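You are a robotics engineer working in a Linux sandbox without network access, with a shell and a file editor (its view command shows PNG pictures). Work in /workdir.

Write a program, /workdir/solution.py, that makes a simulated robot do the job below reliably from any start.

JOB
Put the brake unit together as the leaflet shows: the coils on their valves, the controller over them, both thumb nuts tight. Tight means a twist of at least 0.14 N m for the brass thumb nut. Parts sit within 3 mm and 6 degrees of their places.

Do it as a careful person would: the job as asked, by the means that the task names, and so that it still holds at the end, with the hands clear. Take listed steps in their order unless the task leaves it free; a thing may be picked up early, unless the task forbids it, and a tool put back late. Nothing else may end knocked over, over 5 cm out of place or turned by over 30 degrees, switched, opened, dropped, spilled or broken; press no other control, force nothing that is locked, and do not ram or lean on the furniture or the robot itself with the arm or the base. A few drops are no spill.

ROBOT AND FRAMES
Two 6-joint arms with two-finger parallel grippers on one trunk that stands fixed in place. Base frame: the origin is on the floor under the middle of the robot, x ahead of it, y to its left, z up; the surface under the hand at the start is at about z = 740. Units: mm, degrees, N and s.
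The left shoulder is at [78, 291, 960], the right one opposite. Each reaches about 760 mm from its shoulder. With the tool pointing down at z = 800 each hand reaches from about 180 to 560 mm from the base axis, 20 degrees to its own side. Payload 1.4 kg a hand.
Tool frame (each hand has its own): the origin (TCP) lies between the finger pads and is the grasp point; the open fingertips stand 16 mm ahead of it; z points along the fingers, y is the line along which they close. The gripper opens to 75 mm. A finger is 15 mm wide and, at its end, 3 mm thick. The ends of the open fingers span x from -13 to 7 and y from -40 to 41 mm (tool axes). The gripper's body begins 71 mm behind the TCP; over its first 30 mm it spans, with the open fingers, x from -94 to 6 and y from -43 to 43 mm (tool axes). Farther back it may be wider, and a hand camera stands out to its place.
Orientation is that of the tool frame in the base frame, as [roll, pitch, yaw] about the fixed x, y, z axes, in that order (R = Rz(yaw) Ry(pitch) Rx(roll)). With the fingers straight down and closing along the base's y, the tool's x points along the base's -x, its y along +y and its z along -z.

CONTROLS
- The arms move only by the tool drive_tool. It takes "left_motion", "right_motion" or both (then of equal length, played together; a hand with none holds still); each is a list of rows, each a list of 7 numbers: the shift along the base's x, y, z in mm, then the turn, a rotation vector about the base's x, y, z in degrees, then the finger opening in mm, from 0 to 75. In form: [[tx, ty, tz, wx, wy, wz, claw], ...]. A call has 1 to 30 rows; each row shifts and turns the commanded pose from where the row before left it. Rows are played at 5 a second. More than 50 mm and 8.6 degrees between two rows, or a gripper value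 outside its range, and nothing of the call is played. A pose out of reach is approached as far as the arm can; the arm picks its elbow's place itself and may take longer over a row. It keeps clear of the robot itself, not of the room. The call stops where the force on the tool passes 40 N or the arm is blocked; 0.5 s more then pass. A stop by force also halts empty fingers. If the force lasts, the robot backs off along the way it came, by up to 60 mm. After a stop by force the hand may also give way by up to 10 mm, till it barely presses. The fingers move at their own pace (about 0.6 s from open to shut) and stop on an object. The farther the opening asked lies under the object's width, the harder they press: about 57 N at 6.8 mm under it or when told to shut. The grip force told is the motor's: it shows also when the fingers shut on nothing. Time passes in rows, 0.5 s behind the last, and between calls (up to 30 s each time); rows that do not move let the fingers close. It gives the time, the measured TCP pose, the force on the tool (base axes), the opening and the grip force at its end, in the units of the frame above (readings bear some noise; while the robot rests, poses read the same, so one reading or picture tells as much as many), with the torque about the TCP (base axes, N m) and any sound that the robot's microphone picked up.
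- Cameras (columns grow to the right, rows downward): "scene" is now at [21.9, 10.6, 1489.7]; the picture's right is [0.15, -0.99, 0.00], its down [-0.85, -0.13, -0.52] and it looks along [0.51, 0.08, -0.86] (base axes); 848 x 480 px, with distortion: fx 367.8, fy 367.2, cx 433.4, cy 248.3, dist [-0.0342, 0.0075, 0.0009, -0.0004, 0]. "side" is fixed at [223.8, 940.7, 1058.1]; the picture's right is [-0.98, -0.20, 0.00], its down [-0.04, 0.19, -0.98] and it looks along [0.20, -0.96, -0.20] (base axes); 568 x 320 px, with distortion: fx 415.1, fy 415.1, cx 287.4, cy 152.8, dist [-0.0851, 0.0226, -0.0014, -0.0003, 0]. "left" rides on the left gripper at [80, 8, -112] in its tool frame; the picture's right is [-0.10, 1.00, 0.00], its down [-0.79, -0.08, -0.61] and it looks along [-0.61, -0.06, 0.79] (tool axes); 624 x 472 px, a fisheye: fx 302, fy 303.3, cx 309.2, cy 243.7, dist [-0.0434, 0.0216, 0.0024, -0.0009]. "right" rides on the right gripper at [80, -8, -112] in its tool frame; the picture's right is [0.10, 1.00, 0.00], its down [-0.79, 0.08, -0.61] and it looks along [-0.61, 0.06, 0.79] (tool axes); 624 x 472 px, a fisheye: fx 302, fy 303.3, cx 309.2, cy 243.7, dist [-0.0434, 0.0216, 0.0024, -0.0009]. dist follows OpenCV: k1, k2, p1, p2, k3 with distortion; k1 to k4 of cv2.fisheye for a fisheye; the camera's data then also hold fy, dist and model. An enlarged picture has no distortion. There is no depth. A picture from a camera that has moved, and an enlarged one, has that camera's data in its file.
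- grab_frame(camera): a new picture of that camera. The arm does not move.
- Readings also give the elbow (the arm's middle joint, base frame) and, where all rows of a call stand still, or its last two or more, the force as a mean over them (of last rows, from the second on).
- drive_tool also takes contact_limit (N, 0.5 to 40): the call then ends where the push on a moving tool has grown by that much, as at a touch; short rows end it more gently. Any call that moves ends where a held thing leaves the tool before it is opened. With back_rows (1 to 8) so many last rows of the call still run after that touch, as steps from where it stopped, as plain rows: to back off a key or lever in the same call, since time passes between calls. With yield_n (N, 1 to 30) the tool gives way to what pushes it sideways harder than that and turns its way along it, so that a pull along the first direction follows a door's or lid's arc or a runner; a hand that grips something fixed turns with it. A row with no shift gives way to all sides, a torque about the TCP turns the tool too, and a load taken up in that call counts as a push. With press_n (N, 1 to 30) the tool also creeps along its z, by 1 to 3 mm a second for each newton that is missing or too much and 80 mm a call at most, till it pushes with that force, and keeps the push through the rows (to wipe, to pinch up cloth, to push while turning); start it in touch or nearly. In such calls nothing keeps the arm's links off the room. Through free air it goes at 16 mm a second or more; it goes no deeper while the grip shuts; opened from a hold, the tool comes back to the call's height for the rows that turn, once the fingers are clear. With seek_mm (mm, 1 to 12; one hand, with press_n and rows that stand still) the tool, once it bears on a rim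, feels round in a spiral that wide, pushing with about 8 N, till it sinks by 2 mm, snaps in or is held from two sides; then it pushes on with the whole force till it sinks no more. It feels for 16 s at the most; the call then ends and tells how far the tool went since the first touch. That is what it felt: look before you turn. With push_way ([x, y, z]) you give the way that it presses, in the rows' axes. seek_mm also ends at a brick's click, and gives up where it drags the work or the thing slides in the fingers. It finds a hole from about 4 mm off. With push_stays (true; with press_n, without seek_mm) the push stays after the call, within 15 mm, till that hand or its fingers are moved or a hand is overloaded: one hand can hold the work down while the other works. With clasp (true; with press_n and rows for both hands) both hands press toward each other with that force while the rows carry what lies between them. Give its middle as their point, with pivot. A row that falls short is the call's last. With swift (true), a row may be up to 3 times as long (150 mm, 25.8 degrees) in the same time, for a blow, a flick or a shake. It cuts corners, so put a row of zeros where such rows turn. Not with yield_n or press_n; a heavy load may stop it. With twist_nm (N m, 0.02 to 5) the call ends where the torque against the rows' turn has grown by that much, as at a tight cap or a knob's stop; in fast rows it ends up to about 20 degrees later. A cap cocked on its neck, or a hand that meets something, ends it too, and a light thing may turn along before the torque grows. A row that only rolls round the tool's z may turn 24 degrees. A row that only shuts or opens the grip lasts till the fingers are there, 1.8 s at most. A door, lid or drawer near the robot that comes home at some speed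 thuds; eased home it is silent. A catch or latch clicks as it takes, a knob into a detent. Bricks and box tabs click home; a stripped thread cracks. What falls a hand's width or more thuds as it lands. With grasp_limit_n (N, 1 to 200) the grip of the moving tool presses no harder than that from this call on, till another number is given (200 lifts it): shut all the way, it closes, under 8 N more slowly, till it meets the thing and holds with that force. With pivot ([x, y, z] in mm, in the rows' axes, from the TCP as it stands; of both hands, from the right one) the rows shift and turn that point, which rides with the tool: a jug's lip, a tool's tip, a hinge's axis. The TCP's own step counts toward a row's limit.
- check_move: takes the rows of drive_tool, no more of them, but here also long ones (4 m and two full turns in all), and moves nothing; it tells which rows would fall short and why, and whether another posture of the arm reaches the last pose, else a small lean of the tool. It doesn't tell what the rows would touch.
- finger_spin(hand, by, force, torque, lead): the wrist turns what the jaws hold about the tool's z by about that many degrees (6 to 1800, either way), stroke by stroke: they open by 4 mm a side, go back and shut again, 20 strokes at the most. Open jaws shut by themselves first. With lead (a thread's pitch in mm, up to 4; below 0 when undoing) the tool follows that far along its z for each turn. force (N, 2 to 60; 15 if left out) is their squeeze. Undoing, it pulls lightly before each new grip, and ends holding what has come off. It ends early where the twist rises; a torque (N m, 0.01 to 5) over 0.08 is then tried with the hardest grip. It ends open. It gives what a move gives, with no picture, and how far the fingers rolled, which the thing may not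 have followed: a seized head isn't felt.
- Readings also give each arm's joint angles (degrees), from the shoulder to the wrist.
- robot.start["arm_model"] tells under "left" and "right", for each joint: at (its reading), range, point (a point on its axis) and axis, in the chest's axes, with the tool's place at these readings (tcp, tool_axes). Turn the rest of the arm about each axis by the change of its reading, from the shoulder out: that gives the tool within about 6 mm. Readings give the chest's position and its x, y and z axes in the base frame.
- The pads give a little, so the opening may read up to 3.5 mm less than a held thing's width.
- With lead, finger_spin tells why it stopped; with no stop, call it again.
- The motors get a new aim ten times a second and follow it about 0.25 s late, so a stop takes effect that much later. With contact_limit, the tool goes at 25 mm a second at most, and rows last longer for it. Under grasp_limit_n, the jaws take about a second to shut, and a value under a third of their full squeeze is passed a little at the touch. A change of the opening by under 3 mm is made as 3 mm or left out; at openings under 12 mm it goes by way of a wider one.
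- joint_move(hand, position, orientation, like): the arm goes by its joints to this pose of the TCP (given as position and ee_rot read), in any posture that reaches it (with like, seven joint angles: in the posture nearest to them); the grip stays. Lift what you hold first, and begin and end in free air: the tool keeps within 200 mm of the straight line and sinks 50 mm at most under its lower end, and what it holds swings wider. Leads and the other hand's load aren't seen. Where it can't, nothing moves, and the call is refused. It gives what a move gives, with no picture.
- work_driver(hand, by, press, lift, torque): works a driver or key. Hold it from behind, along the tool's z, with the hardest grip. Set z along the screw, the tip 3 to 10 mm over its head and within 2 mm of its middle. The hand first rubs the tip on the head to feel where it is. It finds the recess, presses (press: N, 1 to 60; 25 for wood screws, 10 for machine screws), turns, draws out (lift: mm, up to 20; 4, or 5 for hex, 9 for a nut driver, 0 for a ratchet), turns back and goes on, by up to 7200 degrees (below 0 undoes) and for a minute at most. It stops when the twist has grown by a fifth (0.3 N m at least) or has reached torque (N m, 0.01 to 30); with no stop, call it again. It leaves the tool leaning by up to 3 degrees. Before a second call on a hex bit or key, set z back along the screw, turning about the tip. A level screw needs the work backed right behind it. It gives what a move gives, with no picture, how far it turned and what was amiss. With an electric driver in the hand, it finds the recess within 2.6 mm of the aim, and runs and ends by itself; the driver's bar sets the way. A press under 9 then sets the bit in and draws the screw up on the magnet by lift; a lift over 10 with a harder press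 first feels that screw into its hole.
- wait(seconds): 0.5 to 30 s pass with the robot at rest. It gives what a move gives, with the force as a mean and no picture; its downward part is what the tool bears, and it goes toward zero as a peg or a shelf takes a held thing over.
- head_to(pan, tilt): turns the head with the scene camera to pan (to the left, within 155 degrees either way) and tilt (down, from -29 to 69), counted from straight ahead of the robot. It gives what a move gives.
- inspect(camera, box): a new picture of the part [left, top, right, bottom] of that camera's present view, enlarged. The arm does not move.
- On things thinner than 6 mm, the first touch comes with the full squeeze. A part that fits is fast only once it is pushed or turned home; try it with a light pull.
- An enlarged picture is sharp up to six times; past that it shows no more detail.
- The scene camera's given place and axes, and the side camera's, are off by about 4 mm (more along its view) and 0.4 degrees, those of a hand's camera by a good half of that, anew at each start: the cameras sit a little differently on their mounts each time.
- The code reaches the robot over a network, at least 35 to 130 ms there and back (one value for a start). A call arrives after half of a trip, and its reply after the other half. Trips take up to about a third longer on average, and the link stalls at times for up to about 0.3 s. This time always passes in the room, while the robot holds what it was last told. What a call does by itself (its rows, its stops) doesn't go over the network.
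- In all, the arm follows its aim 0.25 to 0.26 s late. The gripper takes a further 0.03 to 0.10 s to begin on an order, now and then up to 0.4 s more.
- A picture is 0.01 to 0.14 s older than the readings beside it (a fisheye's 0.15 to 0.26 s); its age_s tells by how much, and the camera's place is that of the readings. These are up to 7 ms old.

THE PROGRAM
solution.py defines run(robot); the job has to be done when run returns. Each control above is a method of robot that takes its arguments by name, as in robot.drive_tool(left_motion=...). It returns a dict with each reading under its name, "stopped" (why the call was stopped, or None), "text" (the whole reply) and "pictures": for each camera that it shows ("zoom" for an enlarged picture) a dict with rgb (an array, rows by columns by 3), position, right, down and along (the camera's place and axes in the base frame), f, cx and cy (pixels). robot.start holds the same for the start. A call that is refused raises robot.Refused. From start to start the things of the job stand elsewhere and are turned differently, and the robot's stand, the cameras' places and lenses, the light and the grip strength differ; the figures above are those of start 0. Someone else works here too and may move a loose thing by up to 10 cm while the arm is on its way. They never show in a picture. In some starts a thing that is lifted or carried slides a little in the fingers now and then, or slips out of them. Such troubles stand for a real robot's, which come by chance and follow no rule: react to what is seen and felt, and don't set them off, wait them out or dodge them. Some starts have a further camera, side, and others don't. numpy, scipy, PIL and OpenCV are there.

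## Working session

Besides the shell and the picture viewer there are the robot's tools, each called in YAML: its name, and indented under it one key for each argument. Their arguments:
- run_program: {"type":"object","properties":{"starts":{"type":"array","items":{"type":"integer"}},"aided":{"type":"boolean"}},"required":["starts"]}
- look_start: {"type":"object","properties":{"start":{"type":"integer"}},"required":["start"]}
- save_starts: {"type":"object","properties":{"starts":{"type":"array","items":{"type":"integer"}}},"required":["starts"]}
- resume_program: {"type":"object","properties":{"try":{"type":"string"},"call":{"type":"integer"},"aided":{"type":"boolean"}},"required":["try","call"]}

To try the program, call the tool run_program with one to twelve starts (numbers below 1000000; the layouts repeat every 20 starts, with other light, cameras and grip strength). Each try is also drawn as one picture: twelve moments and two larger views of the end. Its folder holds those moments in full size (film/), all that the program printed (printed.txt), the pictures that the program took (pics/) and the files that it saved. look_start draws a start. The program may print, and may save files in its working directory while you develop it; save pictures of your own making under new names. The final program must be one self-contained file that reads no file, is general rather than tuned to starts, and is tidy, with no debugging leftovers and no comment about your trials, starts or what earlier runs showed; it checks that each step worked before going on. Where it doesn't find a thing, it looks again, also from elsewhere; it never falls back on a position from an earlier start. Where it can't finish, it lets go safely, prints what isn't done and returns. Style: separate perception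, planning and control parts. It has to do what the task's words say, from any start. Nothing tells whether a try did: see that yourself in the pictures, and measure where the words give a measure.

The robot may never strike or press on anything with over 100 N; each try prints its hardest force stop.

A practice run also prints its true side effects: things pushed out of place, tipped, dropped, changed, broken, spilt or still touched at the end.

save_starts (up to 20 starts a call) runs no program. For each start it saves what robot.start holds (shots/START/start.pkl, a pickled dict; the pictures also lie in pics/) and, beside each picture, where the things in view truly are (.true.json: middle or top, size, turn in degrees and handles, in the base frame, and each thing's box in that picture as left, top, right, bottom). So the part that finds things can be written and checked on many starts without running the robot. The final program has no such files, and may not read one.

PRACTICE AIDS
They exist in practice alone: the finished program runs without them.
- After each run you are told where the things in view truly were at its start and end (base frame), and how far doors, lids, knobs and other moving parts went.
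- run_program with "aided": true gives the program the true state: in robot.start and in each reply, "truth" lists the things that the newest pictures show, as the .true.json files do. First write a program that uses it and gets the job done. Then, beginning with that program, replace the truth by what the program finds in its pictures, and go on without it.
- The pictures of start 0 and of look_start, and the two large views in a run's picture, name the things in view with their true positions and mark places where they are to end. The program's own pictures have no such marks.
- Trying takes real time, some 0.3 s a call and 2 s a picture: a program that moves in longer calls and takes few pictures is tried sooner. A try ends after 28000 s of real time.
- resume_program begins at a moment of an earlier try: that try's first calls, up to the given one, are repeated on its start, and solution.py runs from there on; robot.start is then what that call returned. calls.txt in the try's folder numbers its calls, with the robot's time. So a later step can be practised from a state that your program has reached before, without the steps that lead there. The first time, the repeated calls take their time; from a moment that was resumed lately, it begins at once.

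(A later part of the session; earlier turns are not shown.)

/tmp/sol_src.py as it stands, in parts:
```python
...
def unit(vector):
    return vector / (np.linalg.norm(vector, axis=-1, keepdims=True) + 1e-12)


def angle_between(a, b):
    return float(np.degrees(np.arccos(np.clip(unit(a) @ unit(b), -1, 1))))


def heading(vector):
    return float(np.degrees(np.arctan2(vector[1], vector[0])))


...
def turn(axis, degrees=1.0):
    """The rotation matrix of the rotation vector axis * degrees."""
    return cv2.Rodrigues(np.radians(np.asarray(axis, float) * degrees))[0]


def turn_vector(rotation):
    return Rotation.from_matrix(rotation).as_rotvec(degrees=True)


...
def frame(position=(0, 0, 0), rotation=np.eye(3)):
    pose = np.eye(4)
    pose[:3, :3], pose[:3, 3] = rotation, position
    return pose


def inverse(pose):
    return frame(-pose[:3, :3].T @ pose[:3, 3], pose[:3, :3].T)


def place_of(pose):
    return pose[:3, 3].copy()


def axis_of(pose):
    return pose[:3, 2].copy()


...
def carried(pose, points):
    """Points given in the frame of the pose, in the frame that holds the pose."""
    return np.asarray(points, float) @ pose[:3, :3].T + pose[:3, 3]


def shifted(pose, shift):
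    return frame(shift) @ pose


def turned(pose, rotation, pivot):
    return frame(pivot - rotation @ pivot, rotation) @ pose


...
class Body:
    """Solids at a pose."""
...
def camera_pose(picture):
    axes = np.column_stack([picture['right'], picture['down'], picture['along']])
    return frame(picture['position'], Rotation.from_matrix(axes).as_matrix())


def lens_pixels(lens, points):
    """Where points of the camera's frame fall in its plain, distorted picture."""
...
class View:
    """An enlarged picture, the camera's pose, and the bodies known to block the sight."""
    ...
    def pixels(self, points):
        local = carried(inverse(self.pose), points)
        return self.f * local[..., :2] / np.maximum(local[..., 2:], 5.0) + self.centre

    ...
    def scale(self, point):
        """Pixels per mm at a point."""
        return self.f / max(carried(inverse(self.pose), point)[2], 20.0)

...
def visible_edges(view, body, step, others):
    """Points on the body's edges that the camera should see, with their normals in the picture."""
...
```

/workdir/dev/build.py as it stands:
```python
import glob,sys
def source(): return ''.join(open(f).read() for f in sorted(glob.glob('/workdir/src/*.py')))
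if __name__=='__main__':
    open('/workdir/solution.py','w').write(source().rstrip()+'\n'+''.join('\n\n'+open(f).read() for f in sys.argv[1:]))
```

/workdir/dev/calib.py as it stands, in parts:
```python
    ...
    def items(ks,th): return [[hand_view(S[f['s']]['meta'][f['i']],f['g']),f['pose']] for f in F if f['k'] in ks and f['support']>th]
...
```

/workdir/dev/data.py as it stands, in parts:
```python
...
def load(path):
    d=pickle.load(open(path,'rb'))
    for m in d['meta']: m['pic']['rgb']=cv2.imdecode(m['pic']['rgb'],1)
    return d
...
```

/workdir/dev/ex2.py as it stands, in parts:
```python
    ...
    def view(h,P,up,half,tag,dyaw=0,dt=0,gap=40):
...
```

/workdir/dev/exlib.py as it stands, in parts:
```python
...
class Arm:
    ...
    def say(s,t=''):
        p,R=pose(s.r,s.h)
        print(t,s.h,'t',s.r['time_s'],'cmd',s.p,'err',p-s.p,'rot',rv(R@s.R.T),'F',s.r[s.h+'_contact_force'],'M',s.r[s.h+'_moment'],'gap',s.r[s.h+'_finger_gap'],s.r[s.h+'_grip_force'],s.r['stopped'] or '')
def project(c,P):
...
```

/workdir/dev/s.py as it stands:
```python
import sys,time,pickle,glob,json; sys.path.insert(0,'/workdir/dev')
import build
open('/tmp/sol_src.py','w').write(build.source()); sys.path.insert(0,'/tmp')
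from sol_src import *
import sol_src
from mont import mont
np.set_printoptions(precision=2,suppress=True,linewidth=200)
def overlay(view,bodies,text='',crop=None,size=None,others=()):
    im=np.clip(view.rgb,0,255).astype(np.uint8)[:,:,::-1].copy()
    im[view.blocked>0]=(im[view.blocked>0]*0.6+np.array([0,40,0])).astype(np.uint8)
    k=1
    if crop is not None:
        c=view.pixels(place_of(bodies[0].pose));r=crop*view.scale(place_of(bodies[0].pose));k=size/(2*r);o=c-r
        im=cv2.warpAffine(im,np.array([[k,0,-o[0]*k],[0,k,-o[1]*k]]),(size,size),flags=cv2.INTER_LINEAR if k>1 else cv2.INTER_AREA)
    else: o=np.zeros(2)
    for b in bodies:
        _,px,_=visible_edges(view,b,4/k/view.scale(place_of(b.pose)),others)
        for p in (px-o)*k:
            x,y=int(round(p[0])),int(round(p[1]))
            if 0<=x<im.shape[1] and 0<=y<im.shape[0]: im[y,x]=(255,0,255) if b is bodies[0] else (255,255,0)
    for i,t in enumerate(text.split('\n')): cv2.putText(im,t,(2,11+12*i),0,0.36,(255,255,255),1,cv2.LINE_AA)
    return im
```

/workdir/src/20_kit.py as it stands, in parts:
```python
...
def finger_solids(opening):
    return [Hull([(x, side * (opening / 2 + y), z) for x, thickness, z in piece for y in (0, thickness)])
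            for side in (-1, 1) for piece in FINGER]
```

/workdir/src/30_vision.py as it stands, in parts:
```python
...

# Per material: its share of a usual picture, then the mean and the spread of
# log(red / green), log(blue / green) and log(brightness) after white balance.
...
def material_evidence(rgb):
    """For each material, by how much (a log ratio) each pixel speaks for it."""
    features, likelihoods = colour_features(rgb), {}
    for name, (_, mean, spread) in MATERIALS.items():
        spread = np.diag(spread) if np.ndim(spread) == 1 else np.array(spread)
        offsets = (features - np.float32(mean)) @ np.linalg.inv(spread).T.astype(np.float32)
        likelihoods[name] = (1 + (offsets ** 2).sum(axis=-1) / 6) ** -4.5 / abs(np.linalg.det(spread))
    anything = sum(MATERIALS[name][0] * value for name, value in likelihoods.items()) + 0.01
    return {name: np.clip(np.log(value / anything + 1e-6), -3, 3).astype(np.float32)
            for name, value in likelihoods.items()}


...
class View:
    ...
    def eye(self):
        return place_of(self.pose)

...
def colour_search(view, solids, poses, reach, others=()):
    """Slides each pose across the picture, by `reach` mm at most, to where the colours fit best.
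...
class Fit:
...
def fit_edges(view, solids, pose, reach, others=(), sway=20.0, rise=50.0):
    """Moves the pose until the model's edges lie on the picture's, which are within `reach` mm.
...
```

View /workdir/start0/pics/000_scene.png

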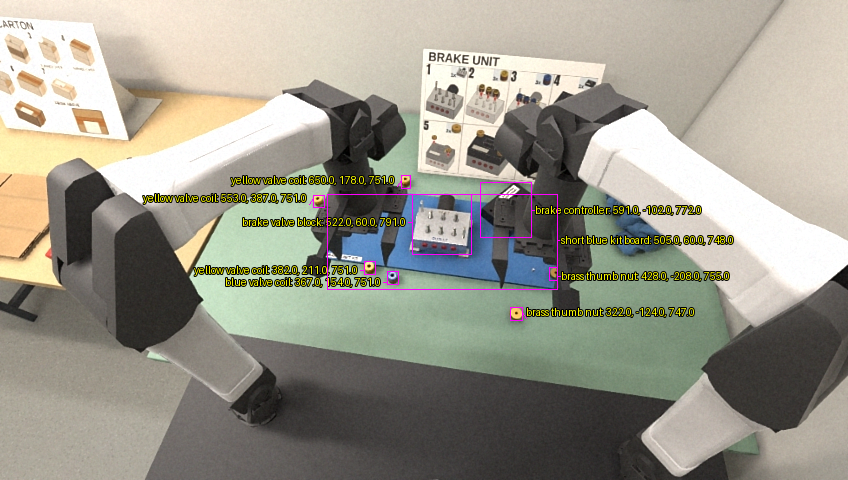

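```bash
cd /workdir && cat dev/t_hand.py; cat dev/ex2.py; cat shots/0/pics/000_scene.true.json | head -c 3500; ls view | head -80
```

```text
from s import *; from data import sets
def gains(d,cam):
    px=[]
    for m in d['meta']:
        if m['cam']!=cam or m['tag'] in('scene',): continue
        a=m['pic']['rgb'][::4,::4].reshape(-1,3).astype(float)+1
        if cam=='scene':
            if m['tag']=='all': return TABLE_COLOUR/np.median(m['pic']['rgb'][320:420,200:650].reshape(-1,3),axis=0)
            continue
        u=np.log(a[:,0]/a[:,1]);v=np.log(a[:,2]/a[:,1]);px.append(a[(u<-0.02)&(v<0.03)&(u+v<-0.2)&(a[:,1]>50)])
    return TABLE_COLOUR/np.median(np.vstack(px),axis=0)
def kind(n): return 'yellow' if 'yellow' in n else 'blue' if 'blue valve' in n else 'nut' if 'nut' in n else 'controller' if 'contr' in n else 'block'
def hand_view(m,g):
    h=m['cam'];r=m['read'];tool=frame(r[h+'_position'],Rotation.from_euler('xyz',r[h+'_ee_rot'],degrees=True).as_matrix())
    return View(m['pic'],camera_pose(m['pic']),g,[Body(finger_solids(r[h+'_finger_gap']),tool)])
def axes(tilt):
    return [Z] if tilt==0 else [turn(Z,a)@turn(Y,tilt)@Z for a in range(0,360,20)]
if __name__=='__main__':
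  out=[];ims={'small':[],'big':[]}
  for s,d in sets().items():
    G={c:gains(d,c) for c in('left','right')}
    for i,m in enumerate(d['meta']):
        if m['cam']=='scene': continue
        v=hand_view(m,G[m['cam']]);k=kind(m['tag']);t0=time.time()
        t=[t for t in d['things'] if ('block' in t['name'] if k=='block' else t['centre']==m['target'])][0]
        if k=='block': sol=BLOCK;P=[frame(np.array(t['centre'])+[-28,0,3])];reach=4
        elif k=='controller': sol=SHAPES[k];P=[frame(np.array(t['centre'])+[0,0,7.5],turn(Z,t['yaw']+90)@turn_onto(Z,a)) for a in axes(t['tilt'])];reach=4
        else: sol=SHAPES[k];P=[frame(t['centre'],turn_onto(Z,a)) for a in axes(t['tilt'])];reach=1.5
        c=colour_search(v,sol,P,20)
        f=max((fit_edges(v,sol,p,reach) for _,p in c[:3]),key=lambda f:f.support)
        e=place_of(f.pose)-place_of(P[0]);tilt=angle_between(axis_of(f.pose),Z)
        out.append(dict(s=s,i=i,k=k,pose=f.pose,g=G[m['cam']],support=f.support,ref=P[0]))
        txt='%d.%d s%.2f c%.1f d%.2f\n%s\nt%.1f/%d %.1fs'%(s,i,f.support,f.colour,f.doubt,e.round(0),tilt,t['tilt'],time.time()-t0)
        big=k in('block','controller')
        ims['big' if big else 'small'].append(overlay(v,[Body(sol,f.pose)],txt,90 if big else 20,240 if big else 160))
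  pickle.dump(out,open('dev/fits.pkl','wb'))
  mont(ims['small'],'view/a.png',11);mont(ims['big'],'view/b.png',7)
def run(robot):
    A={h:Arm(robot,h) for h in('left','right')};L,R=A['left'],A['right']
    meta=[]
    def snap(cam,box,tag,a=None):
        r=robot.inspect(camera=cam,box=[int(v) for v in box]);z=r['pictures']['zoom']
        meta.append(dict(tag=tag,pic=z,truth=r.get('truth'),cam=cam,read={k:v for k,v in (a.r if a else {}).items() if k not in('pictures','text','truth')}))
    L.go([250,460,980],DOWN,say=False);R.go([250,-400,980],DOWN,say=False)
    robot.head_to(pan=0,tilt=58)
    r=robot.grab_frame(camera='scene');sc=r['pictures']['scene']
    meta.append(dict(tag='scene',pic=sc,truth=r['truth'],cam='scene'))
    T=robot.start['truth']+r['truth']
    def area(x0,x1,y0,y1):
        u=project(sc,np.array([[x,y,z] for x in(x0,x1) for y in(y0,y1) for z in(740,790)]));return [*u.min(0),*u.max(0)]
    snap('scene',area(240,700,-450,480),'all')
    T=T+(meta[-1]['truth'] or [])
    for xs in((240,480),(460,700)):
        for ys in((0,480),(-450,30)): snap('scene',area(*xs,*ys),'tile')
    things={}
    for t in T+[t for m in meta for t in m['truth'] or []]: things[(t['name'],tuple(t['centre']))]=t
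    def view(h,P,up,half,tag,dyaw=0,dt=0,gap=40):
        a=A[h];p=np.array(P,float)+[0,0,up];yaw=np.degrees(np.arctan2(*(p-BASE[h])[1::-1]))+dyaw
        for tilt in range(5,60,5):
            if ik(h,p,toolR(yaw,tilt))['d']<495:break
        Rt=toolR(yaw,tilt+dt)
        a.go([*a.p[:2],max(a.p[2],890)],say=False,step=40);a.go([*p[:2],max(p[2],890)],Rt,gap=gap,say=False,step=40,ang=8);a.go(p,hold=2,say=False)
        pp,RR=pose(a.r,h);c=robot.start['pictures'][h];p0,R0=pose(robot.start,h)
        u=project(c,p0+R0@RR.T@(np.array(P)-pp))[0]
        snap(h,[u[0]-half,max(0,u[1]-half),u[0]+half,u[1]+half],tag,a);meta[-1]['target']=P
    blk=[t for t in things.values() if 'block' in t['name']]
    for t in things.values():
        if 'coil' in t['name']: view('left',t['centre'],50,65,t['name'])
    if blk:
        b=np.array(blk[0]['centre'])+[-28,0,3]
        view('left',b,85,115,'block',gap=22);view('left',b+[0,20,0],80,115,'block',dyaw=35,dt=10,gap=22);view('left',b+[0,0,0],85,115,'block',dyaw=-40,dt=5,gap=22)
    L.go([*L.p[:2],900],say=False);L.go([250,460,980],DOWN,say=False,step=40)
    for t in things.values():
        if 'nut' in t['name']: view('right',t['centre'],50,65,t['name'])
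        if 'controller' in t['name']: view('right',t['centre'],80,115,t['name'])
    if blk:
        view('right',b,85,115,'block',gap=22);view('right',b+[0,-20,0],80,115,'block',dyaw=-35,dt=10,gap=22);view('right',b,85,115,'block',dyaw=40,dt=5,gap=22)
    for m in meta: m['pic']=dict(m['pic'],rgb=cv2.imencode('.png',m['pic']['rgb'])[1])
    pickle.dump(dict(meta=meta,things=list(things.values())),open('data.pkl','wb'))
{"time_s": 0.0, "things": [{"name": "yellow valve coil", "centre": [650.0, 178.0, 751.0], "size": [23.0, 23.0, 22.0], "yaw": 103.0, "tilt": 0, "foot_top_z": [740.0, 762.0], "box": [401, 175, 410, 188]}, {"name": "yellow valve coil", "centre": [553.0, 387.0, 751.0], "size": [23.0, 23.0, 22.0], "yaw": -135.0, "tilt": 0, "foot_top_z": [740.0, 762.0], "box": [313, 195, 324, 207]}, {"name": "yellow valve coil", "centre": [382.0, 211.0, 751.0], "size": [23.0, 23.0, 22.0], "yaw": -4.0, "tilt": 0, "foot_top_z": [740.0, 762.0], "box": [364, 261, 375, 274]}, {"name": "blue valve coil", "centre": [367.0, 154.0, 751.0], "size": [23.0, 23.0, 22.0], "yaw": -25.0, "tilt": 0, "foot_top_z": [740.0, 762.0], "box": [387, 271, 398, 284]}, {"name": "blue valve coil", "centre": [510.0, 255.0, 759.0], "size": [23.0, 23.0, 22.0], "yaw": -178.0, "tilt": 0, "foot_top_z": [748.0, 770.0]}, {"name": "blue valve coil", "centre": [450.0, 309.0, 759.0], "size": [23.0, 23.0, 22.0], "yaw": 15.0, "tilt": 0, "foot_top_z": [748.0, 770.0]}, {"name": "brake controller", "centre": [591.0, -102.0, 772.0], "size": [124.0, 92.0, 49.0], "yaw": 142.0, "tilt": 0, "foot_top_z": [748.0, 797.0], "box": [480, 182, 531, 237]}, {"name": "brass thumb nut", "centre": [428.0, -208.0, 755.0], "size": [26.0, 26.0, 14.0], "yaw": 53.0, "tilt": 0, "foot_top_z": [748.0, 762.0], "box": [549, 267, 557, 280]}, {"name":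 "brass thumb nut", "centre": [322.0, -124.0, 747.0], "size": [26.0, 26.0, 14.0], "yaw": 28.0, "tilt": 0, "foot_top_z": [740.0, 754.0], "box": [510, 307, 522, 320]}, {"name": "brake valve block", "centre": [522.0, 60.0, 791.0], "size": [124.0, 154.0, 87.0], "yaw": -90.0, "tilt": 0, "foot_top_z": [748.0, 835.0], "box": [412, 194, 471, 254]}, {"name": "short blue kit board", "centre": [505.0, 60.0, 748.0], "size": [560.0, 220.0, 17.0], "yaw": -90.0, "tilt": 0, "foot_top_z": [740.0, 757.0], "box": [327, 194, 557, 289]}]}a.png
b.png
scenes0.png
scenes12.png
scenes16.png
scenes4.png
scenes8.png
```

```bash
cd /workdir && python3 - <<'E'
import re
s=open('src/30_vision.py').read()
a=s.index('# Per material');b=s.index('TABLE_COLOUR')
s=s[:a]+'''# Per material: its share of a usual picture; the mean of log(red / green), log(blue / green)
# and log(brightness) after white balance; and the lower triangle of their spread.
MATERIALS = {
    'table': (0.30, (-0.16, -0.16, 4.79), (0.025, 0.00, 0.025, 0.00, 0.01, 0.25)),
    'board': (0.30, (-0.41, 0.33, 4.47), (0.05, -0.02, 0.03, -0.02, 0.01, 0.27)),
    'blue': (0.02, (-0.43, 0.53, 4.40), (0.12, -0.06, 0.05, 0.15, 0.02, 0.28)),
    'yellow': (0.02, (0.19, -1.19, 4.64), (0.045, -0.16, 0.24, 0.04, 0.09, 0.35)),
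    'copper': (0.02, (0.45, -0.55, 3.86), (0.10, -0.12, 0.20, 0.11, -0.06, 0.26)),
    'brass': (0.02, (0.25, -0.84, 4.54), (0.045, -0.04, 0.08, -0.02, 0.16, 0.26)),
    'brass side': (0.02, (-0.02, -0.60, 4.05), (0.13, -0.24, 0.14, 0.14, 0.03, 0.22)),
    'latch': (0.01, (0.29, -1.29, 4.54), (0.045, -0.25, 0.24, -0.14, 0.16, 0.40)),
    'red': (0.01, (0.97, -0.01, 4.12), (0.20, -0.04, 0.12, -0.04, -0.14, 0.27)),
    'black': (0.08, (0.03, -0.05, 3.90), (0.05, -0.02, 0.045, 0.05, -0.02, 0.30)),
    'grey': (0.08, (0.02, -0.05, 5.05), (0.03, -0.01, 0.035, -0.04, 0.09, 0.30)),
    'white': (0.04, (0.03, -0.07, 5.25), (0.03, 0.00, 0.03, -0.02, 0.05, 0.32)),
    'ring': (0.02, (0.05, -0.18, 4.83), (0.10, -0.31, 0.11, 0.03, -0.05, 0.25)),
}
'''+s[b:]
s=s.replace('''    for name, (_, mean, spread) in MATERIALS.items():
        spread = np.diag(spread) if np.ndim(spread) == 1 else np.array(spread)
''','''    for name, (_, mean, triangle) in MATERIALS.items():
        spread = np.zeros((3, 3))
        spread[np.tril_indices(3)] = triangle
''')
open('src/30_vision.py','w').write(s)
E
time python3 dev/t_hand.py; python3 - <<'E'
import pickle,numpy as np
o=pickle.load(open('/workdir/dev/fits.pkl','rb'))
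for k in ('yellow','blue','nut','controller','block'):
    print(k,np.round(sorted(x['support'] for x in o if x['k']==k),2))
E
```

```text
yellow [0.86 0.86 0.86 0.87 0.87 0.87 0.87 0.88 0.88 0.88 0.88 0.88 0.88 0.89
 0.89 0.89 0.89 0.89 0.89 0.9  0.9  0.9  0.9  0.94]
blue [0.8  0.85 0.86 0.87 0.87 0.87 0.88 0.88 0.88 0.88 0.88 0.88 0.88 0.88
 0.88 0.89 0.89 0.89 0.89 0.89 0.89 0.89 0.92 0.95]
nut [0.86 0.87 0.88 0.88 0.88 0.89 0.89 0.89 0.9  0.9  0.9  0.9  0.9  0.91
 0.91 0.92]
controller [0.42 0.42 0.83 0.84 0.84 0.84 0.85 0.92]
block [0.16 0.23 0.25 0.27 0.29 0.33 0.36 0.79 0.8  0.8  0.8  0.82 0.82 0.82
 0.82 0.82 0.83 0.83 0.83 0.83 0.84 0.84 0.84 0.84 0.85 0.85 0.85 0.85
 0.85 0.85 0.85 0.86 0.86 0.86 0.87 0.87 0.87 0.87 0.87 0.87 0.88 0.88
 0.88 0.88 0.88 0.89 0.89 0.9 ]
real	0m38.505s
user	0m36.879s
sys	0m1.720s
```

```bash
cd /workdir && cat >> src/30_vision.py <<'E'
def locate(view, solids, guesses, reach, others=(), enough=0.75):
    """The best fit near any of the guesses, whose positions may be `reach` mm off."""
    size = np.linalg.norm(np.subtract(*Body(solids, np.eye(4)).bounds))
    if size > 100 and reach > 6:
        sight = unit(place_of(guesses[0]) - view.eye)
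        guesses = [shifted(turned(guess, turn(Z, spin), place_of(guess)), sight * depth)
                   for guess in guesses for spin in (0, -4, 4) for depth in np.linspace(-reach, reach, 5)]
    best = Fit(guesses[0])
    for _, pose in colour_search(view, solids, guesses, reach, others)[:6]:
        fit = fit_edges(view, solids, pose, 1 + size / 60, others)
        if 0.2 < fit.support < enough:
            fit = fit_edges(view, solids, fit.pose, 1 + size / 60, others)
        best = max(best, fit, key=lambda fit: fit.support)
        if best.support > enough:
            break
    return best


E
sed -i 's/        c=colour_search(v,sol,P,20)/        f=locate(v,sol,P,22)/; /f=max((fit_edges/d' dev/t_hand.py
time python3 dev/t_hand.py; python3 - <<'E'
import pickle,numpy as np
o=pickle.load(open('/workdir/dev/fits.pkl','rb'))
for k in ('yellow','blue','nut','controller','block'):
    print(k,np.round(sorted(x['support'] for x in o if x['k']==k),2))
E
```

```text
yellow [0.86 0.86 0.86 0.87 0.87 0.87 0.87 0.88 0.88 0.88 0.88 0.88 0.88 0.89
 0.89 0.89 0.89 0.89 0.89 0.9  0.9  0.9  0.9  0.94]
blue [0.8  0.85 0.85 0.86 0.87 0.87 0.87 0.88 0.88 0.88 0.88 0.88 0.88 0.88
 0.88 0.88 0.89 0.89 0.89 0.89 0.89 0.89 0.89 0.95]
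nut [0.86 0.87 0.88 0.88 0.88 0.89 0.89 0.89 0.9  0.9  0.9  0.9  0.9  0.91
 0.91 0.92]
controller [0.83 0.84 0.84 0.84 0.84 0.85 0.87 0.92]
block [0.28 0.29 0.79 0.8  0.8  0.8  0.82 0.82 0.82 0.82 0.82 0.82 0.83 0.83
 0.83 0.83 0.84 0.84 0.84 0.84 0.85 0.85 0.85 0.85 0.85 0.85 0.85 0.85
 0.86 0.86 0.86 0.87 0.87 0.87 0.87 0.87 0.87 0.87 0.88 0.88 0.88 0.88
 0.88 0.89 0.89 0.9  0.9  0.91]
real	0m55.708s
user	0m53.953s
sys	0m1.655s
```

View /workdir/view/b.png

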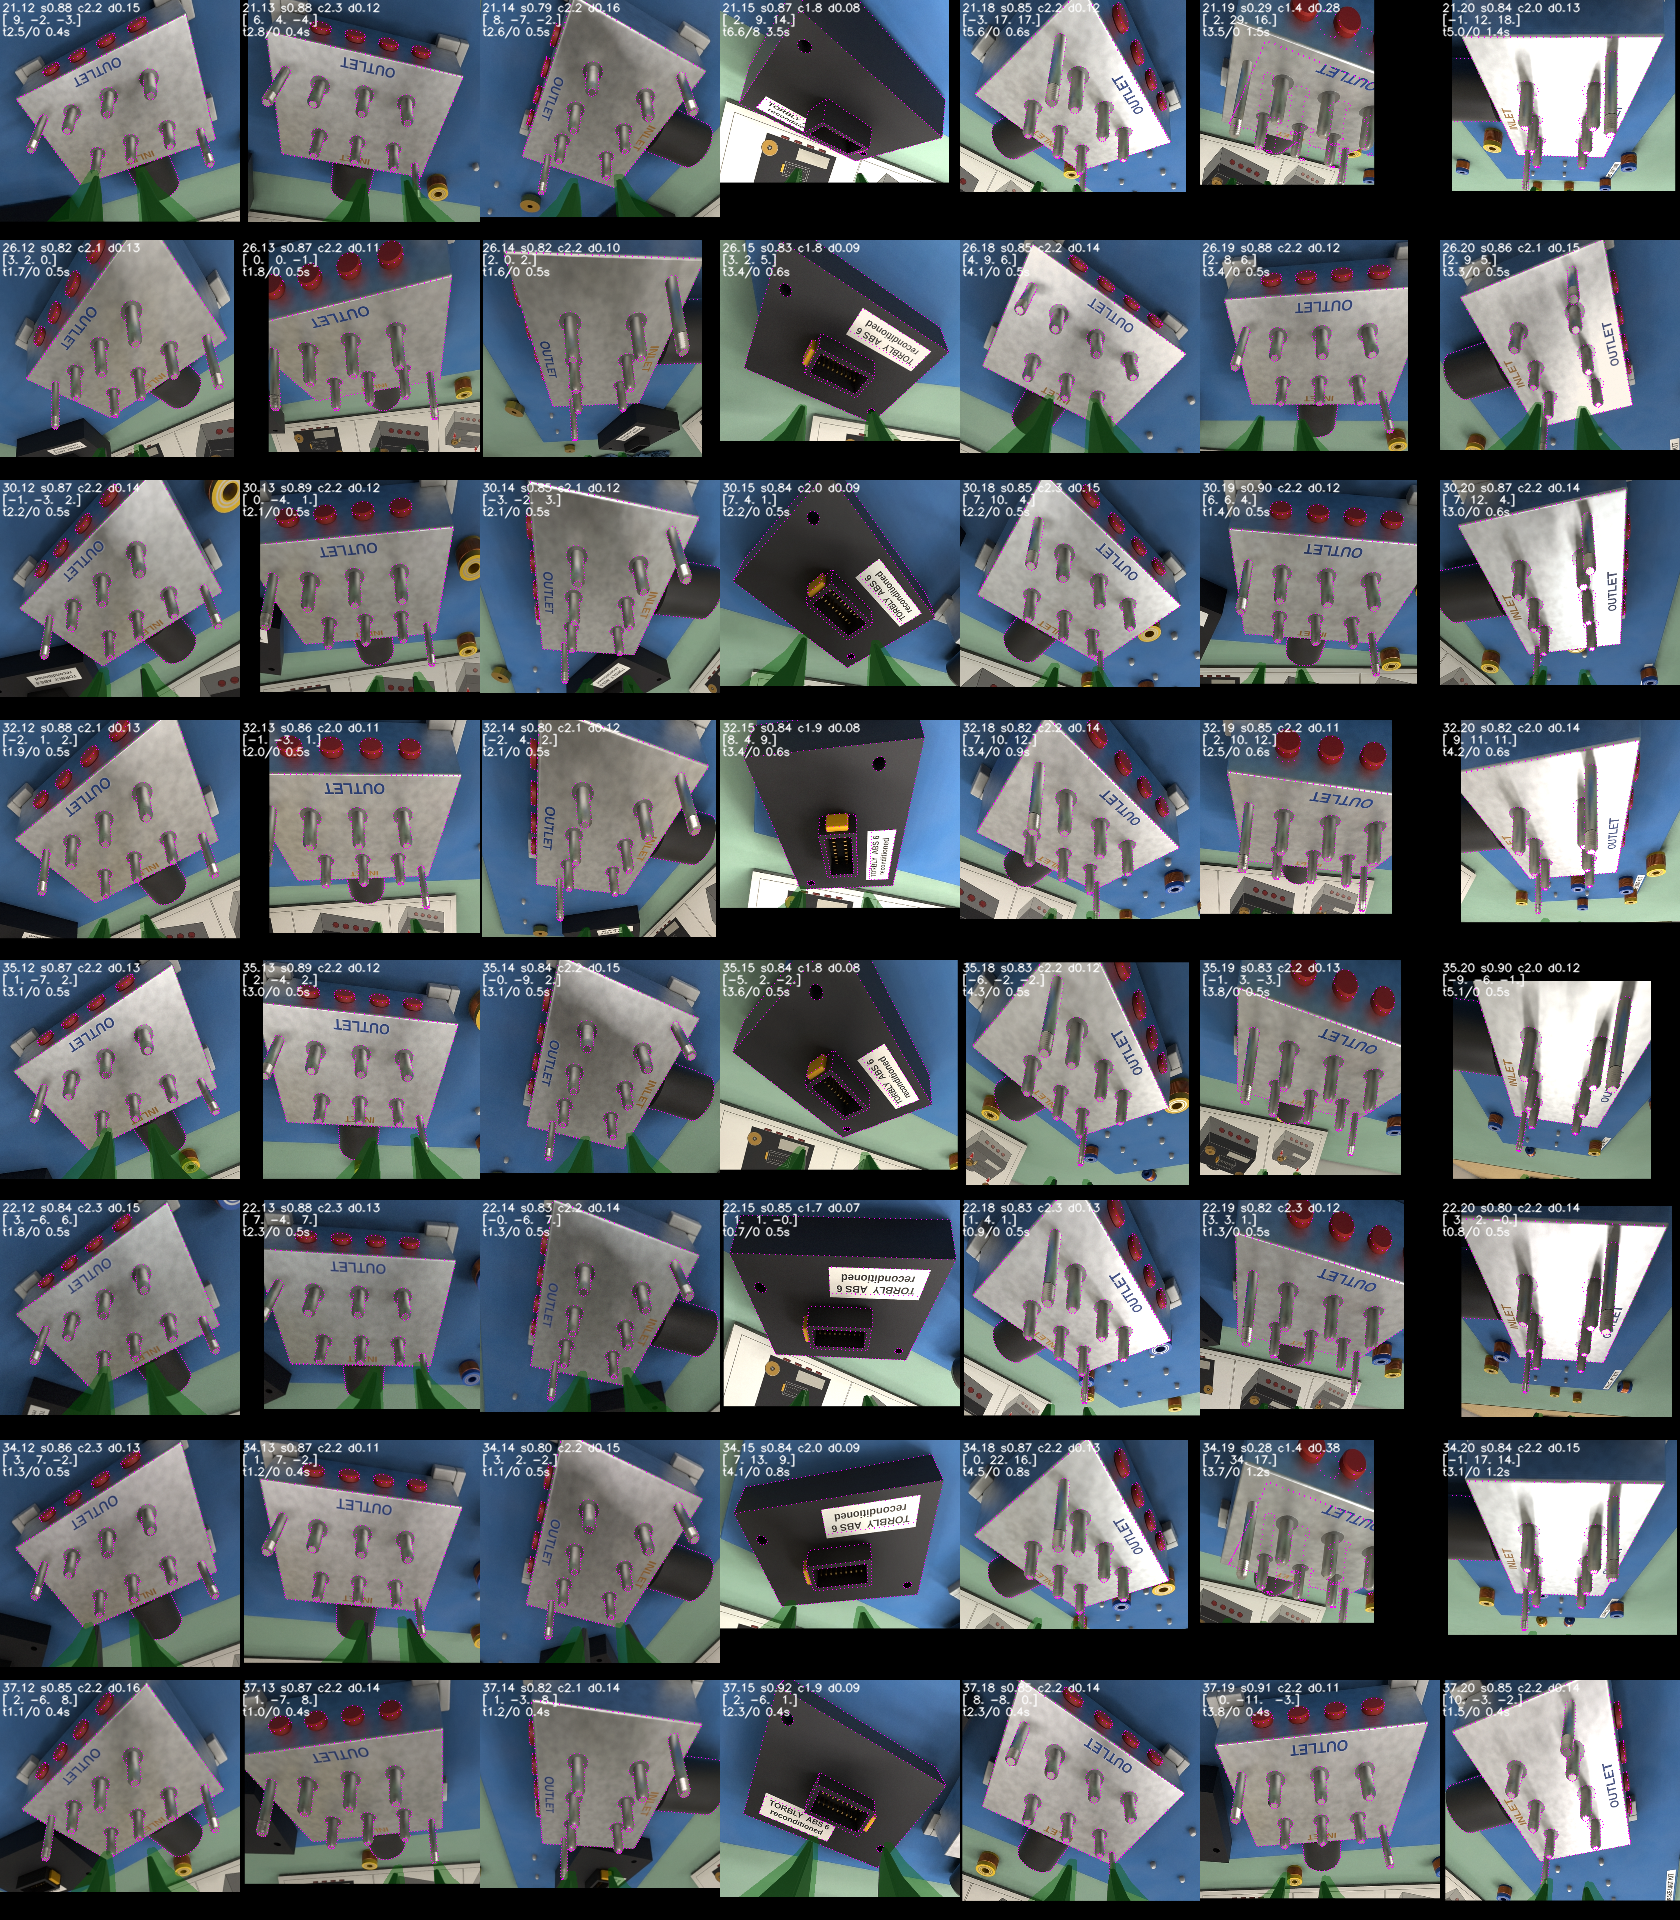

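```bash
cd /workdir && cat > dev/xl.py <<'E'
import pickle,time
np.set_printoptions(precision=1,suppress=True,linewidth=200)
DOWN=np.diag([-1.,1,-1])
BASE={'left':np.array([60.,300,960]),'right':np.array([60.,-300,960])}
def toolR(yaw,tilt,side=0): return turn(Z,yaw)@turn(Y,-tilt)@turn(X,side)@DOWN
def ik(hand,T):
    p,R=T[:3,3],T[:3,:3]
    w=p+R@np.array([-44,0,-166.3])-BASE[hand]
    yaw=heading(w)
    Ra=turn(Z,-yaw)@R; z=Ra[:,2]
    side=np.degrees(np.arcsin(z[1])); phi=np.degrees(np.arctan2(-z[0],-z[2]))
    M=(turn(Y,phi)@turn(X,side)).T@Ra@DOWN; roll=np.degrees(np.arctan2(M[1,0],M[0,0]))
    r=np.hypot(w[0],w[1])-20+74*np.sin(np.radians(phi)); h=w[2]+74*np.cos(np.radians(phi))
    return np.hypot(r,h),roll
def overlay(view,bodies,text='',crop=None,size=None,others=()):
    im=np.clip(view.rgb,0,255).astype(np.uint8)[:,:,::-1].copy()
    k=1;o=np.zeros(2)
    if crop is not None:
        c=view.pixels(place_of(bodies[0].pose));r=crop*view.scale(place_of(bodies[0].pose));k=size/(2*r);o=c-r
        im=cv2.warpAffine(im,np.array([[k,0,-o[0]*k],[0,k,-o[1]*k]]),(size,size),flags=cv2.INTER_LINEAR if k>1 else cv2.INTER_AREA)
    for b in bodies:
        _,px,_=visible_edges(view,b,4/k/view.scale(place_of(b.pose)),others)
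        for p in (px-o)*k:
            x,y=int(round(p[0])),int(round(p[1]))
            if 0<=x<im.shape[1] and 0<=y<im.shape[0]: im[y,x]=(255,0,255) if b is bodies[0] else (255,255,0)
    for i,t in enumerate(text.split('\n')): cv2.putText(im,t,(2,14+14*i),0,0.45,(255,255,255),1,cv2.LINE_AA)
    return im
COUNT=[0]
def kind(n): return 'yellow' if 'yellow' in n else 'blue' if 'blue valve' in n else 'nut' if 'nut' in n else 'controller' if 'contr' in n else 'block' if 'block' in n else 'other'
class H:
    def __init__(s,robot,name):
        s.robot,s.name=robot,name;s.note(robot.start);s.command=s.pose;s.opening=min(s.gap,75)
        s.lens=robot.start['pictures'].get(name) or robot.grab_frame(camera=name)['pictures'][name]
        s.mount=inverse(s.pose)@camera_pose(s.lens);s.gains=None;s.truth=[]
    def note(s,r):
        n=s.name;s.r=r
        s.pose=frame(r[n+'_position'],Rotation.from_euler('xyz',r[n+'_ee_rot'],degrees=True).as_matrix())
        s.gap=r[n+'_finger_gap'];s.force=np.array(r.get(n+'_mean force',r[n+'_contact_force']));s.moment=np.array(r[n+'_moment'])
    def say(s,t=''):
        print('  ',t,s.name[0],'t%.1f'%s.r['time_s'],'p',place_of(s.pose),'err',place_of(s.pose)-place_of(s.command),'rot',turn_vector(s.pose[:3,:3]@s.command[:3,:3].T),'F',s.force,'M',np.round(s.moment*100),'gap',s.gap,s.r[s.name+'_grip_force'],s.r['stopped'] or '', [v for k,v in s.r.items() if 'sound' in k] or '')
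    def drive(s,rows,**k):
        s.note(s.robot.drive_tool(**{s.name+'_motion':[[float(v) for v in r] for r in rows]},**k))
    def go(s,*goals,gap=None,step=30,ang=7,hold=0,say=None,**k):
        if gap is not None: s.opening=float(np.clip(gap,0,75))
        rows=[]
        for g in goals:
            dp=place_of(g)-place_of(s.command);w=turn_vector(g[:3,:3]@s.command[:3,:3].T)
            n=int(max(1,np.ceil(np.linalg.norm(dp)/step),np.ceil(np.linalg.norm(w)/ang)))
            rows+=[[*dp/n,*w/n,s.opening]]*n;s.command=g
        rows+=[[0,0,0,0,0,0,s.opening]]*hold
        while rows:
            s.drive(rows[:30],**k);rows=rows[30:]
            if s.r['stopped']:
                s.say('STOP');s.command=s.pose;return False
        if say is not None: s.say(say)
        return True
    def settle(s,goal,tol=0.7,n=6,gain=0.8):
        for i in range(n):
            e=place_of(goal)-place_of(s.pose);w=turn_vector(goal[:3,:3]@s.pose[:3,:3].T)
            print('     settle',e,w)
            if np.linalg.norm(e)<tol and np.linalg.norm(w)<0.7: return
            s.go(frame(place_of(s.command)+gain*e,turn(w*gain)@s.command[:3,:3]),hold=1)
    def look(s,point,radius):
        cam=s.pose@s.mount;c=carried(inverse(cam),point);u=lens_pixels(s.lens,c)[0]
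        half=int(np.clip(302*np.arctan(radius/np.linalg.norm(c)),52,200))
        u=np.clip(u,half,[623-half,471-half])
        r=s.robot.inspect(camera=s.name,box=[int(u[0]-half),int(u[1]-half),int(u[0]+half),int(u[1]+half)]);z=r['pictures']['zoom']
        s.truth=r.get('truth') or []
        if s.gains is None:
            a=s.robot.grab_frame(camera=s.name)['pictures'][s.name]['rgb'][::3,::3].reshape(-1,3)+1.
            uu=np.log(a[:,0]/a[:,1]);v=np.log(a[:,2]/a[:,1]);s.gains=TABLE_COLOUR/np.median(a[(uu<-0.02)&(v<0.03)&(uu+v<-0.2)&(a[:,1]>50)],axis=0)
        return View(z,camera_pose(z),s.gains,[Body(finger_solids(s.gap),s.pose)])
    def find(s,solids,guess,radius,reach,tag,others=(),view=None):
        v=view or s.look(place_of(guess),radius);f=locate(v,solids,[guess],reach,others)
        COUNT[0]+=1
        print(COUNT[0],tag,'sup %.2f col %.1f doubt %.2f'%(f.support,f.colour,f.doubt),'d',place_of(f.pose)-place_of(guess),'rot',turn_vector(f.pose[:3,:3]@guess[:3,:3].T))
        cv2.imwrite('o%03d.png'%COUNT[0],overlay(v,[Body(solids,f.pose)],'%d %s %.2f'%(COUNT[0],tag,f.support),others=others));s.view=v
        return f.pose
    def tell(s,k):
        print('     truth',[(t['centre'],t['yaw'],t['tilt']) for t in s.truth if kind(t['name'])==k])
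def up(T,d): return shifted(T,Z*d)
def aligned(obj,tool):
    "round part's frame with its x along the tool's heading"
    z=axis_of(obj);y=unit(np.cross(z,np.cross(tool[:3,1],z)));return frame(place_of(obj),np.column_stack([np.cross(y,z),y,z]))
def grasp(top,depth,tilt):
    R=toolR(0,tilt);return frame(Z*(top-depth)-R@np.array([-1,0,16]),R)
def survey(robot,L,R):
    L.go(frame([250,460,980],DOWN));R.go(frame([250,-400,980],DOWN));robot.head_to(pan=0,tilt=58)
    T=robot.grab_frame(camera='scene')['truth']
    return [dict(t,kind=kind(t['name'])) for t in T]
def pick_round(h,k,P,yaw,tilt,depth,force=15):
    top=11 if k!='nut' else 7;G=grasp(top,depth,tilt);obj=frame(P,turn(Z,yaw))
    hov=up(obj@G,50)
    h.go(frame([*place_of(h.command)[:2],900],h.command[:3,:3]),frame([*place_of(hov)[:2],900],hov[:3,:3]),hov,gap=42,hold=2,say='hover')
    obj=aligned(h.find(SHAPES[k],obj,40,22,'see'),h.pose)
    h.go(up(obj@G,14),hold=2,say='near')
    obj=aligned(h.find(SHAPES[k],obj,25,6,'near'),h.pose)
    h.go(obj@G,step=8,hold=1,say='down');h.settle(obj@G,1.2,3)
    obj=aligned(h.find(SHAPES[k],obj,25,6,'at'),h.pose)
    h.go(h.command,gap=0,hold=2,say='shut',grasp_limit_n=force)
    h.go(up(h.command,30),hold=2,say='lift')
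    held=inverse(h.pose)@aligned(h.find(SHAPES[k],h.pose@inverse(G),25,6,'held'),h.pose)
    return held
E
cat > dev/ex4.py <<'E'
def run(robot):
    L,R=H(robot,'left'),H(robot,'right');T=survey(robot,L,R)
    B=frame(np.array([t for t in T if t['kind']=='block'][0]['centre'])+[-28,0,3]);done=[]
    for k in COILS:
      for (x,y),t in zip(VALVES[k],[t for t in T if t['kind']==k]):
        h=L;P=np.array(t['centre']);seat=frame((x,y,11));S=B@seat
        yaw=heading(P-BASE['left']);yaw2=heading(place_of(S)-BASE['left'])
        for tilt in range(10,50,5):
            G=grasp(11,13,tilt)
            if ik('left',up(frame(P,turn(Z,yaw))@G,50))[0]<495 and ik('left',up(S@frame(rotation=turn(Z,yaw2))@G,70))[0]<495: break
        print('=====',k,P,'tilt',tilt,'yaw',yaw,yaw2)
        held=pick_round(h,k,P,yaw,tilt,13)
        seat=seat@frame(rotation=turn(Z,yaw2))
        hov=up(B@seat@inverse(held),65)
        h.go(frame([*place_of(h.command)[:2],890],h.command[:3,:3]),frame([*place_of(hov)[:2],890],hov[:3,:3]),hov,hold=2,say='hover')
        def oth(b): return [Body(SHAPES[k],h.pose@held)]+[Body(SHAPES[kk],b@ss) for kk,ss in done]
        b=h.find(BLOCK,B,95,22,'block',oth(B))
        h.go(b@up(seat,32)@inverse(held),hold=2,say='near')
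        held=inverse(h.pose)@aligned(h.find(SHAPES[k],h.pose@held,25,4,'held'),h.pose)
        b=h.find(BLOCK,b,95,4,'block',oth(b))
        h.settle(b@up(seat,29)@inverse(held))
        b=h.find(BLOCK,b,95,4,'block',oth(b))
        h.go(shifted(h.command,-axis_of(b)*8),step=3,hold=1,say='in8')
        h.go(shifted(h.command,-axis_of(b)*10),step=3,hold=1,say='in18',contact_limit=10)
        b=h.find(BLOCK,b,95,4,'block',oth(b))
        c=h.find(SHAPES[k],h.pose@held,25,4,'held');print('   coil in block',place_of(inverse(b)@c)-place_of(seat),'tilt',angle_between(axis_of(b),axis_of(c)))
        h.go(h.command,gap=29,hold=3,say='open')
        h.go(up(h.command,45),hold=2,say='up')
        c=h.find(SHAPES[k],b@seat,25,10,'placed');h.tell(k)
        done.append((k,seat))
    L.go(up(L.command,50),frame([250,460,980],DOWN))
E
python3 dev/build.py dev/xl.py dev/ex4.py
```

```text
(no output)
```

run_program:
  starts: [40]
  aided: true

```text
start 40: the program crashed; ended at 5 s after 4 calls; force stops 0; side effects: none; picture: runs/009_start40/film.png
truly, at the start (base frame, mm): yellow valve coil middle [650.0, 179.0, 751.0], turned 103.0 degrees; yellow valve coil middle [553.0, 387.0, 751.0], turned -135.0 degrees; yellow valve coil middle [382.0, 211.0, 751.0], turned -4.0 degrees; blue valve coil middle [367.0, 154.0, 751.0], turned -25.0 degrees; blue valve coil middle [510.0, 255.0, 759.0], turned -177.0 degrees; blue valve coil middle [450.0, 309.0, 759.0], turned 16.0 degrees; brake controller middle [591.0, -102.0, 772.0], turned 142.0 degrees; brass thumb nut middle [428.0, -208.0, 755.0], turned 53.0 degrees; brass thumb nut middle [322.0, -124.0, 747.0], turned 28.0 degrees; brake valve block middle [522.0, 60.0, 791.0], turned -90.0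 degrees; short blue kit board middle [505.0, 60.0, 748.0], turned -90.0 degrees
truly, at the end (base frame, mm): yellow valve coil middle [650.0, 179.0, 751.0], turned 103.0 degrees; yellow valve coil middle [553.0, 387.0, 751.0], turned -135.0 degrees; yellow valve coil middle [382.0, 211.0, 751.0], turned -4.0 degrees; blue valve coil middle [367.0, 154.0, 751.0], turned -25.0 degrees; blue valve coil middle [510.0, 255.0, 759.0], turned -177.0 degrees; blue valve coil middle [450.0, 309.0, 759.0], turned 16.0 degrees; brake controller middle [591.0, -102.0, 772.0], turned 142.0 degrees; brass thumb nut middle [428.0, -208.0, 755.0], turned 53.0 degrees; brass thumb nut middle [322.0, -124.0, 747.0], turned 28.0 degrees
Traceback (most recent call last):
  File "solution.py", line 716, in run
    B=frame(np.array([t for t in T if t['kind']=='block'][0]['centre'])+[-28,0,3]);done=[]
                     ~~~~~~~~~~~~~~~~~~~~~~~~~~~~~~~~~~~~^^^
IndexError: list index out of range
```

```bash
cd /workdir && python3 - <<'E'
s=open('dev/xl.py').read()
s=s.replace("""    T=robot.grab_frame(camera='scene')['truth']
    return [dict(t,kind=kind(t['name'])) for t in T]""","""    T=robot.inspect(camera='scene',box=[200,100,650,380])['truth']
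    print([(t['name'],t['centre']) for t in T])
    T+=[t for t in robot.start['truth'] if all(np.linalg.norm(np.subtract(t['centre'],u['centre']))>5 for u in T)]
    return [dict(t,kind=kind(t['name'])) for t in T]""")
open('dev/xl.py','w').write(s)
E
python3 dev/build.py dev/xl.py dev/ex4.py
```

```text
(no output)
```

run_program:
  starts: [40]
  aided: true

```text
start 40: the program ran to its end; ended at 196 s after 173 calls; force stops 0; side effects: none; picture: runs/010_start40/film.png
truly, at the start (base frame, mm): yellow valve coil middle [650.0, 179.0, 751.0], turned 103.0 degrees; yellow valve coil middle [553.0, 387.0, 751.0], turned -135.0 degrees; yellow valve coil middle [382.0, 211.0, 751.0], turned -4.0 degrees; blue valve coil middle [367.0, 154.0, 751.0], turned -25.0 degrees; blue valve coil middle [510.0, 255.0, 759.0], turned -177.0 degrees; blue valve coil middle [450.0, 309.0, 759.0], turned 16.0 degrees; brake controller middle [591.0, -102.0, 772.0], turned 142.0 degrees; brass thumb nut middle [428.0, -208.0, 755.0], turned 53.0 degrees; brass thumb nut middle [322.0, -124.0, 747.0], turned 28.0 degrees; brake valve block middle [522.0, 60.0, 791.0], turned -90.0 degrees; short blue kit board middle [505.0, 60.0, 748.0], turned -90.0 degrees
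truly, at the end (base frame, mm): yellow valve coil middle [515.0, 60.0, 805.0], turned 92.0 degrees; yellow valve coil middle [515.0, 30.0, 805.0], turned -177.0 degrees; yellow valve coil middle [515.0, 91.0, 805.0], turned -10.0 degrees; blue valve coil middle [475.0, 60.0, 805.0], turned -29.0 degrees; blue valve coil middle [475.0, 31.0, 805.0], turned 156.0 degrees; blue valve coil middle [475.0, 90.0, 805.0], turned -12.0 degrees; brake controller middle [591.0, -102.0, 772.0], turned 142.0 degrees; brass thumb nut middle [428.0, -208.0, 755.0], turned 53.0 degrees; brass thumb nut middle [322.0, -124.0, 747.0], turned 28.0 degrees
. ] F [-0.7  0.1  1.2] M [-1.  4. -1.] gap 41.9 0.1  
57 near sup 0.81 col 2.4 doubt 0.10 d [ 0.1 -1.   0.1] rot [-0.   0.1  0. ]
   down l t166.4 p [449.7 310.1 770.7] err [0.4 0.9 1.2] rot [-0.2 -0.1 -0. ] F [0.2 0.1 1.3] M [-1.  7.  1.] gap 41.9 0.1  
     settle [-0.4 -0.9 -1.2] [0.2 0.1 0. ]
     settle [-0.9  0.5  0.3] [-0.1 -0.3  0.3]
58 at sup 0.77 col 2.4 doubt 0.09 d [ 0.1 -0.6  0.4] rot [ 0.1  0.  -0. ]
   shut l t170.8 p [450.1 309.  769.1] err [1.  0.4 0.5] rot [-0.1  0.1  0. ] F [0.7 0.3 1.7] M [-1.  9. -2.] gap 21.4 12.5  
   lift l t172.0 p [450.2 308.7 796. ] err [ 1.1  0.1 -2.6] rot [-0.1  0.3 -0.1] F [ 0.3  0.5 -1.9] M [-1. -3. -2.] gap 21.4 12.6  
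59 held sup 0.81 col 2.0 doubt 0.10 d [-0.7  1.   0.9] rot [-0.  -0.3 -0. ]
   hover l t175.9 p [468.8  90.5 883.2] err [-2.1  0.1  0.5] rot [0.3 0.3 0.5] F [-0.2  0.1  1. ] M [-1. -1.  3.] gap 21.4 11.6  
60 block sup 0.85 col 1.6 doubt 0.21 d [ 5.8  1.4 -1.9] rot [ 0.9 -0.2  0.7]
   near l t177.9 p [474.9  89.3 847.2] err [-1.3 -1.4 -1. ] rot [-0.1  0.2  0. ] F [-0.5 -0.1  1. ] M [ 1. -1.  1.] gap 21.4 12.3  
61 held sup 0.85 col 2.3 doubt 0.09 d [-0.3 -0.2 -0.1] rot [0. 0. 0.]
62 block sup 0.85 col 1.8 doubt 0.20 d [-0.7 -0.8  0. ] rot [ 0.1  0.2 -0. ]
     settle [ 1.   0.7 -1.7] [ 0.1 -0.1 -0. ]
     settle [ 0.9  0.1 -1.1] [ 0.1 -0.1 -0.1]
     settle [-0.8  0.  -0. ] [-0.1 -0.1 -0.2]
     settle [-0.7  0.1 -0. ] [-0.1 -0.1 -0.2]
     settle [ 0.6 -0.4  2.1] [-0.2 -0.1  0.2]
     settle [-0.2  0.3  1.5] [-0.1  0.1  0.2]
63 block sup 0.85 col 1.8 doubt 0.20 d [0.6 0.6 0.9] rot [-0.1 -0.1  0.1]
   in8 l t186.6 p [476.6  90.9 841.5] err [-0.1 -0.6  0.7] rot [0.3 0.3 0.1] F [-0.6  0.4  0.6] M [ 1.  4. -3.] gap 21.3 12.7  
   in18 l t188.2 p [476.4  90.7 832.3] err [-0.3 -0.9  1.5] rot [0.3 0.3 0.1] F [-1.7  0.1  0.3] M [-3.  4. -3.] gap 21.3 12.0  
64 block sup 0.85 col 1.5 doubt 0.21 d [-0.4 -0.3 -0.9] rot [ 0.   0.1 -0. ]
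65 held sup 0.84 col 2.3 doubt 0.09 d [ 0.  -0.   0.1] rot [-0.  0.  0.]
   coil in block [ 0.4  0.2 15.9] tilt 0.03803440008298801
   open l t190.3 p [476.9  90.4 832.1] err [ 0.2 -1.2  1.3] rot [0.2 0.2 0.1] F [-1.9  1.1  0.6] M [-1.  1.  0.] gap 29.2 0.1  
   up l t191.6 p [477.2  91.1 873.3] err [ 0.5 -0.5 -2.5] rot [0.3 0.3 0.2] F [ 2.6 -1.4 -0.7] M [-6.  0.  4.] gap 29.2 0.1  
66 placed sup 0.87 col 2.6 doubt 0.13 d [ 0.5  0.7 -0.1] rot [-0.1 -0.3 -0. ]
     truth [([475.0, 60.0, 805.0], -29.0, 0), ([475.0, 31.0, 805.0], 156.0, 0), ([475.0, 90.0, 805.0], -12.0, 0)]
```

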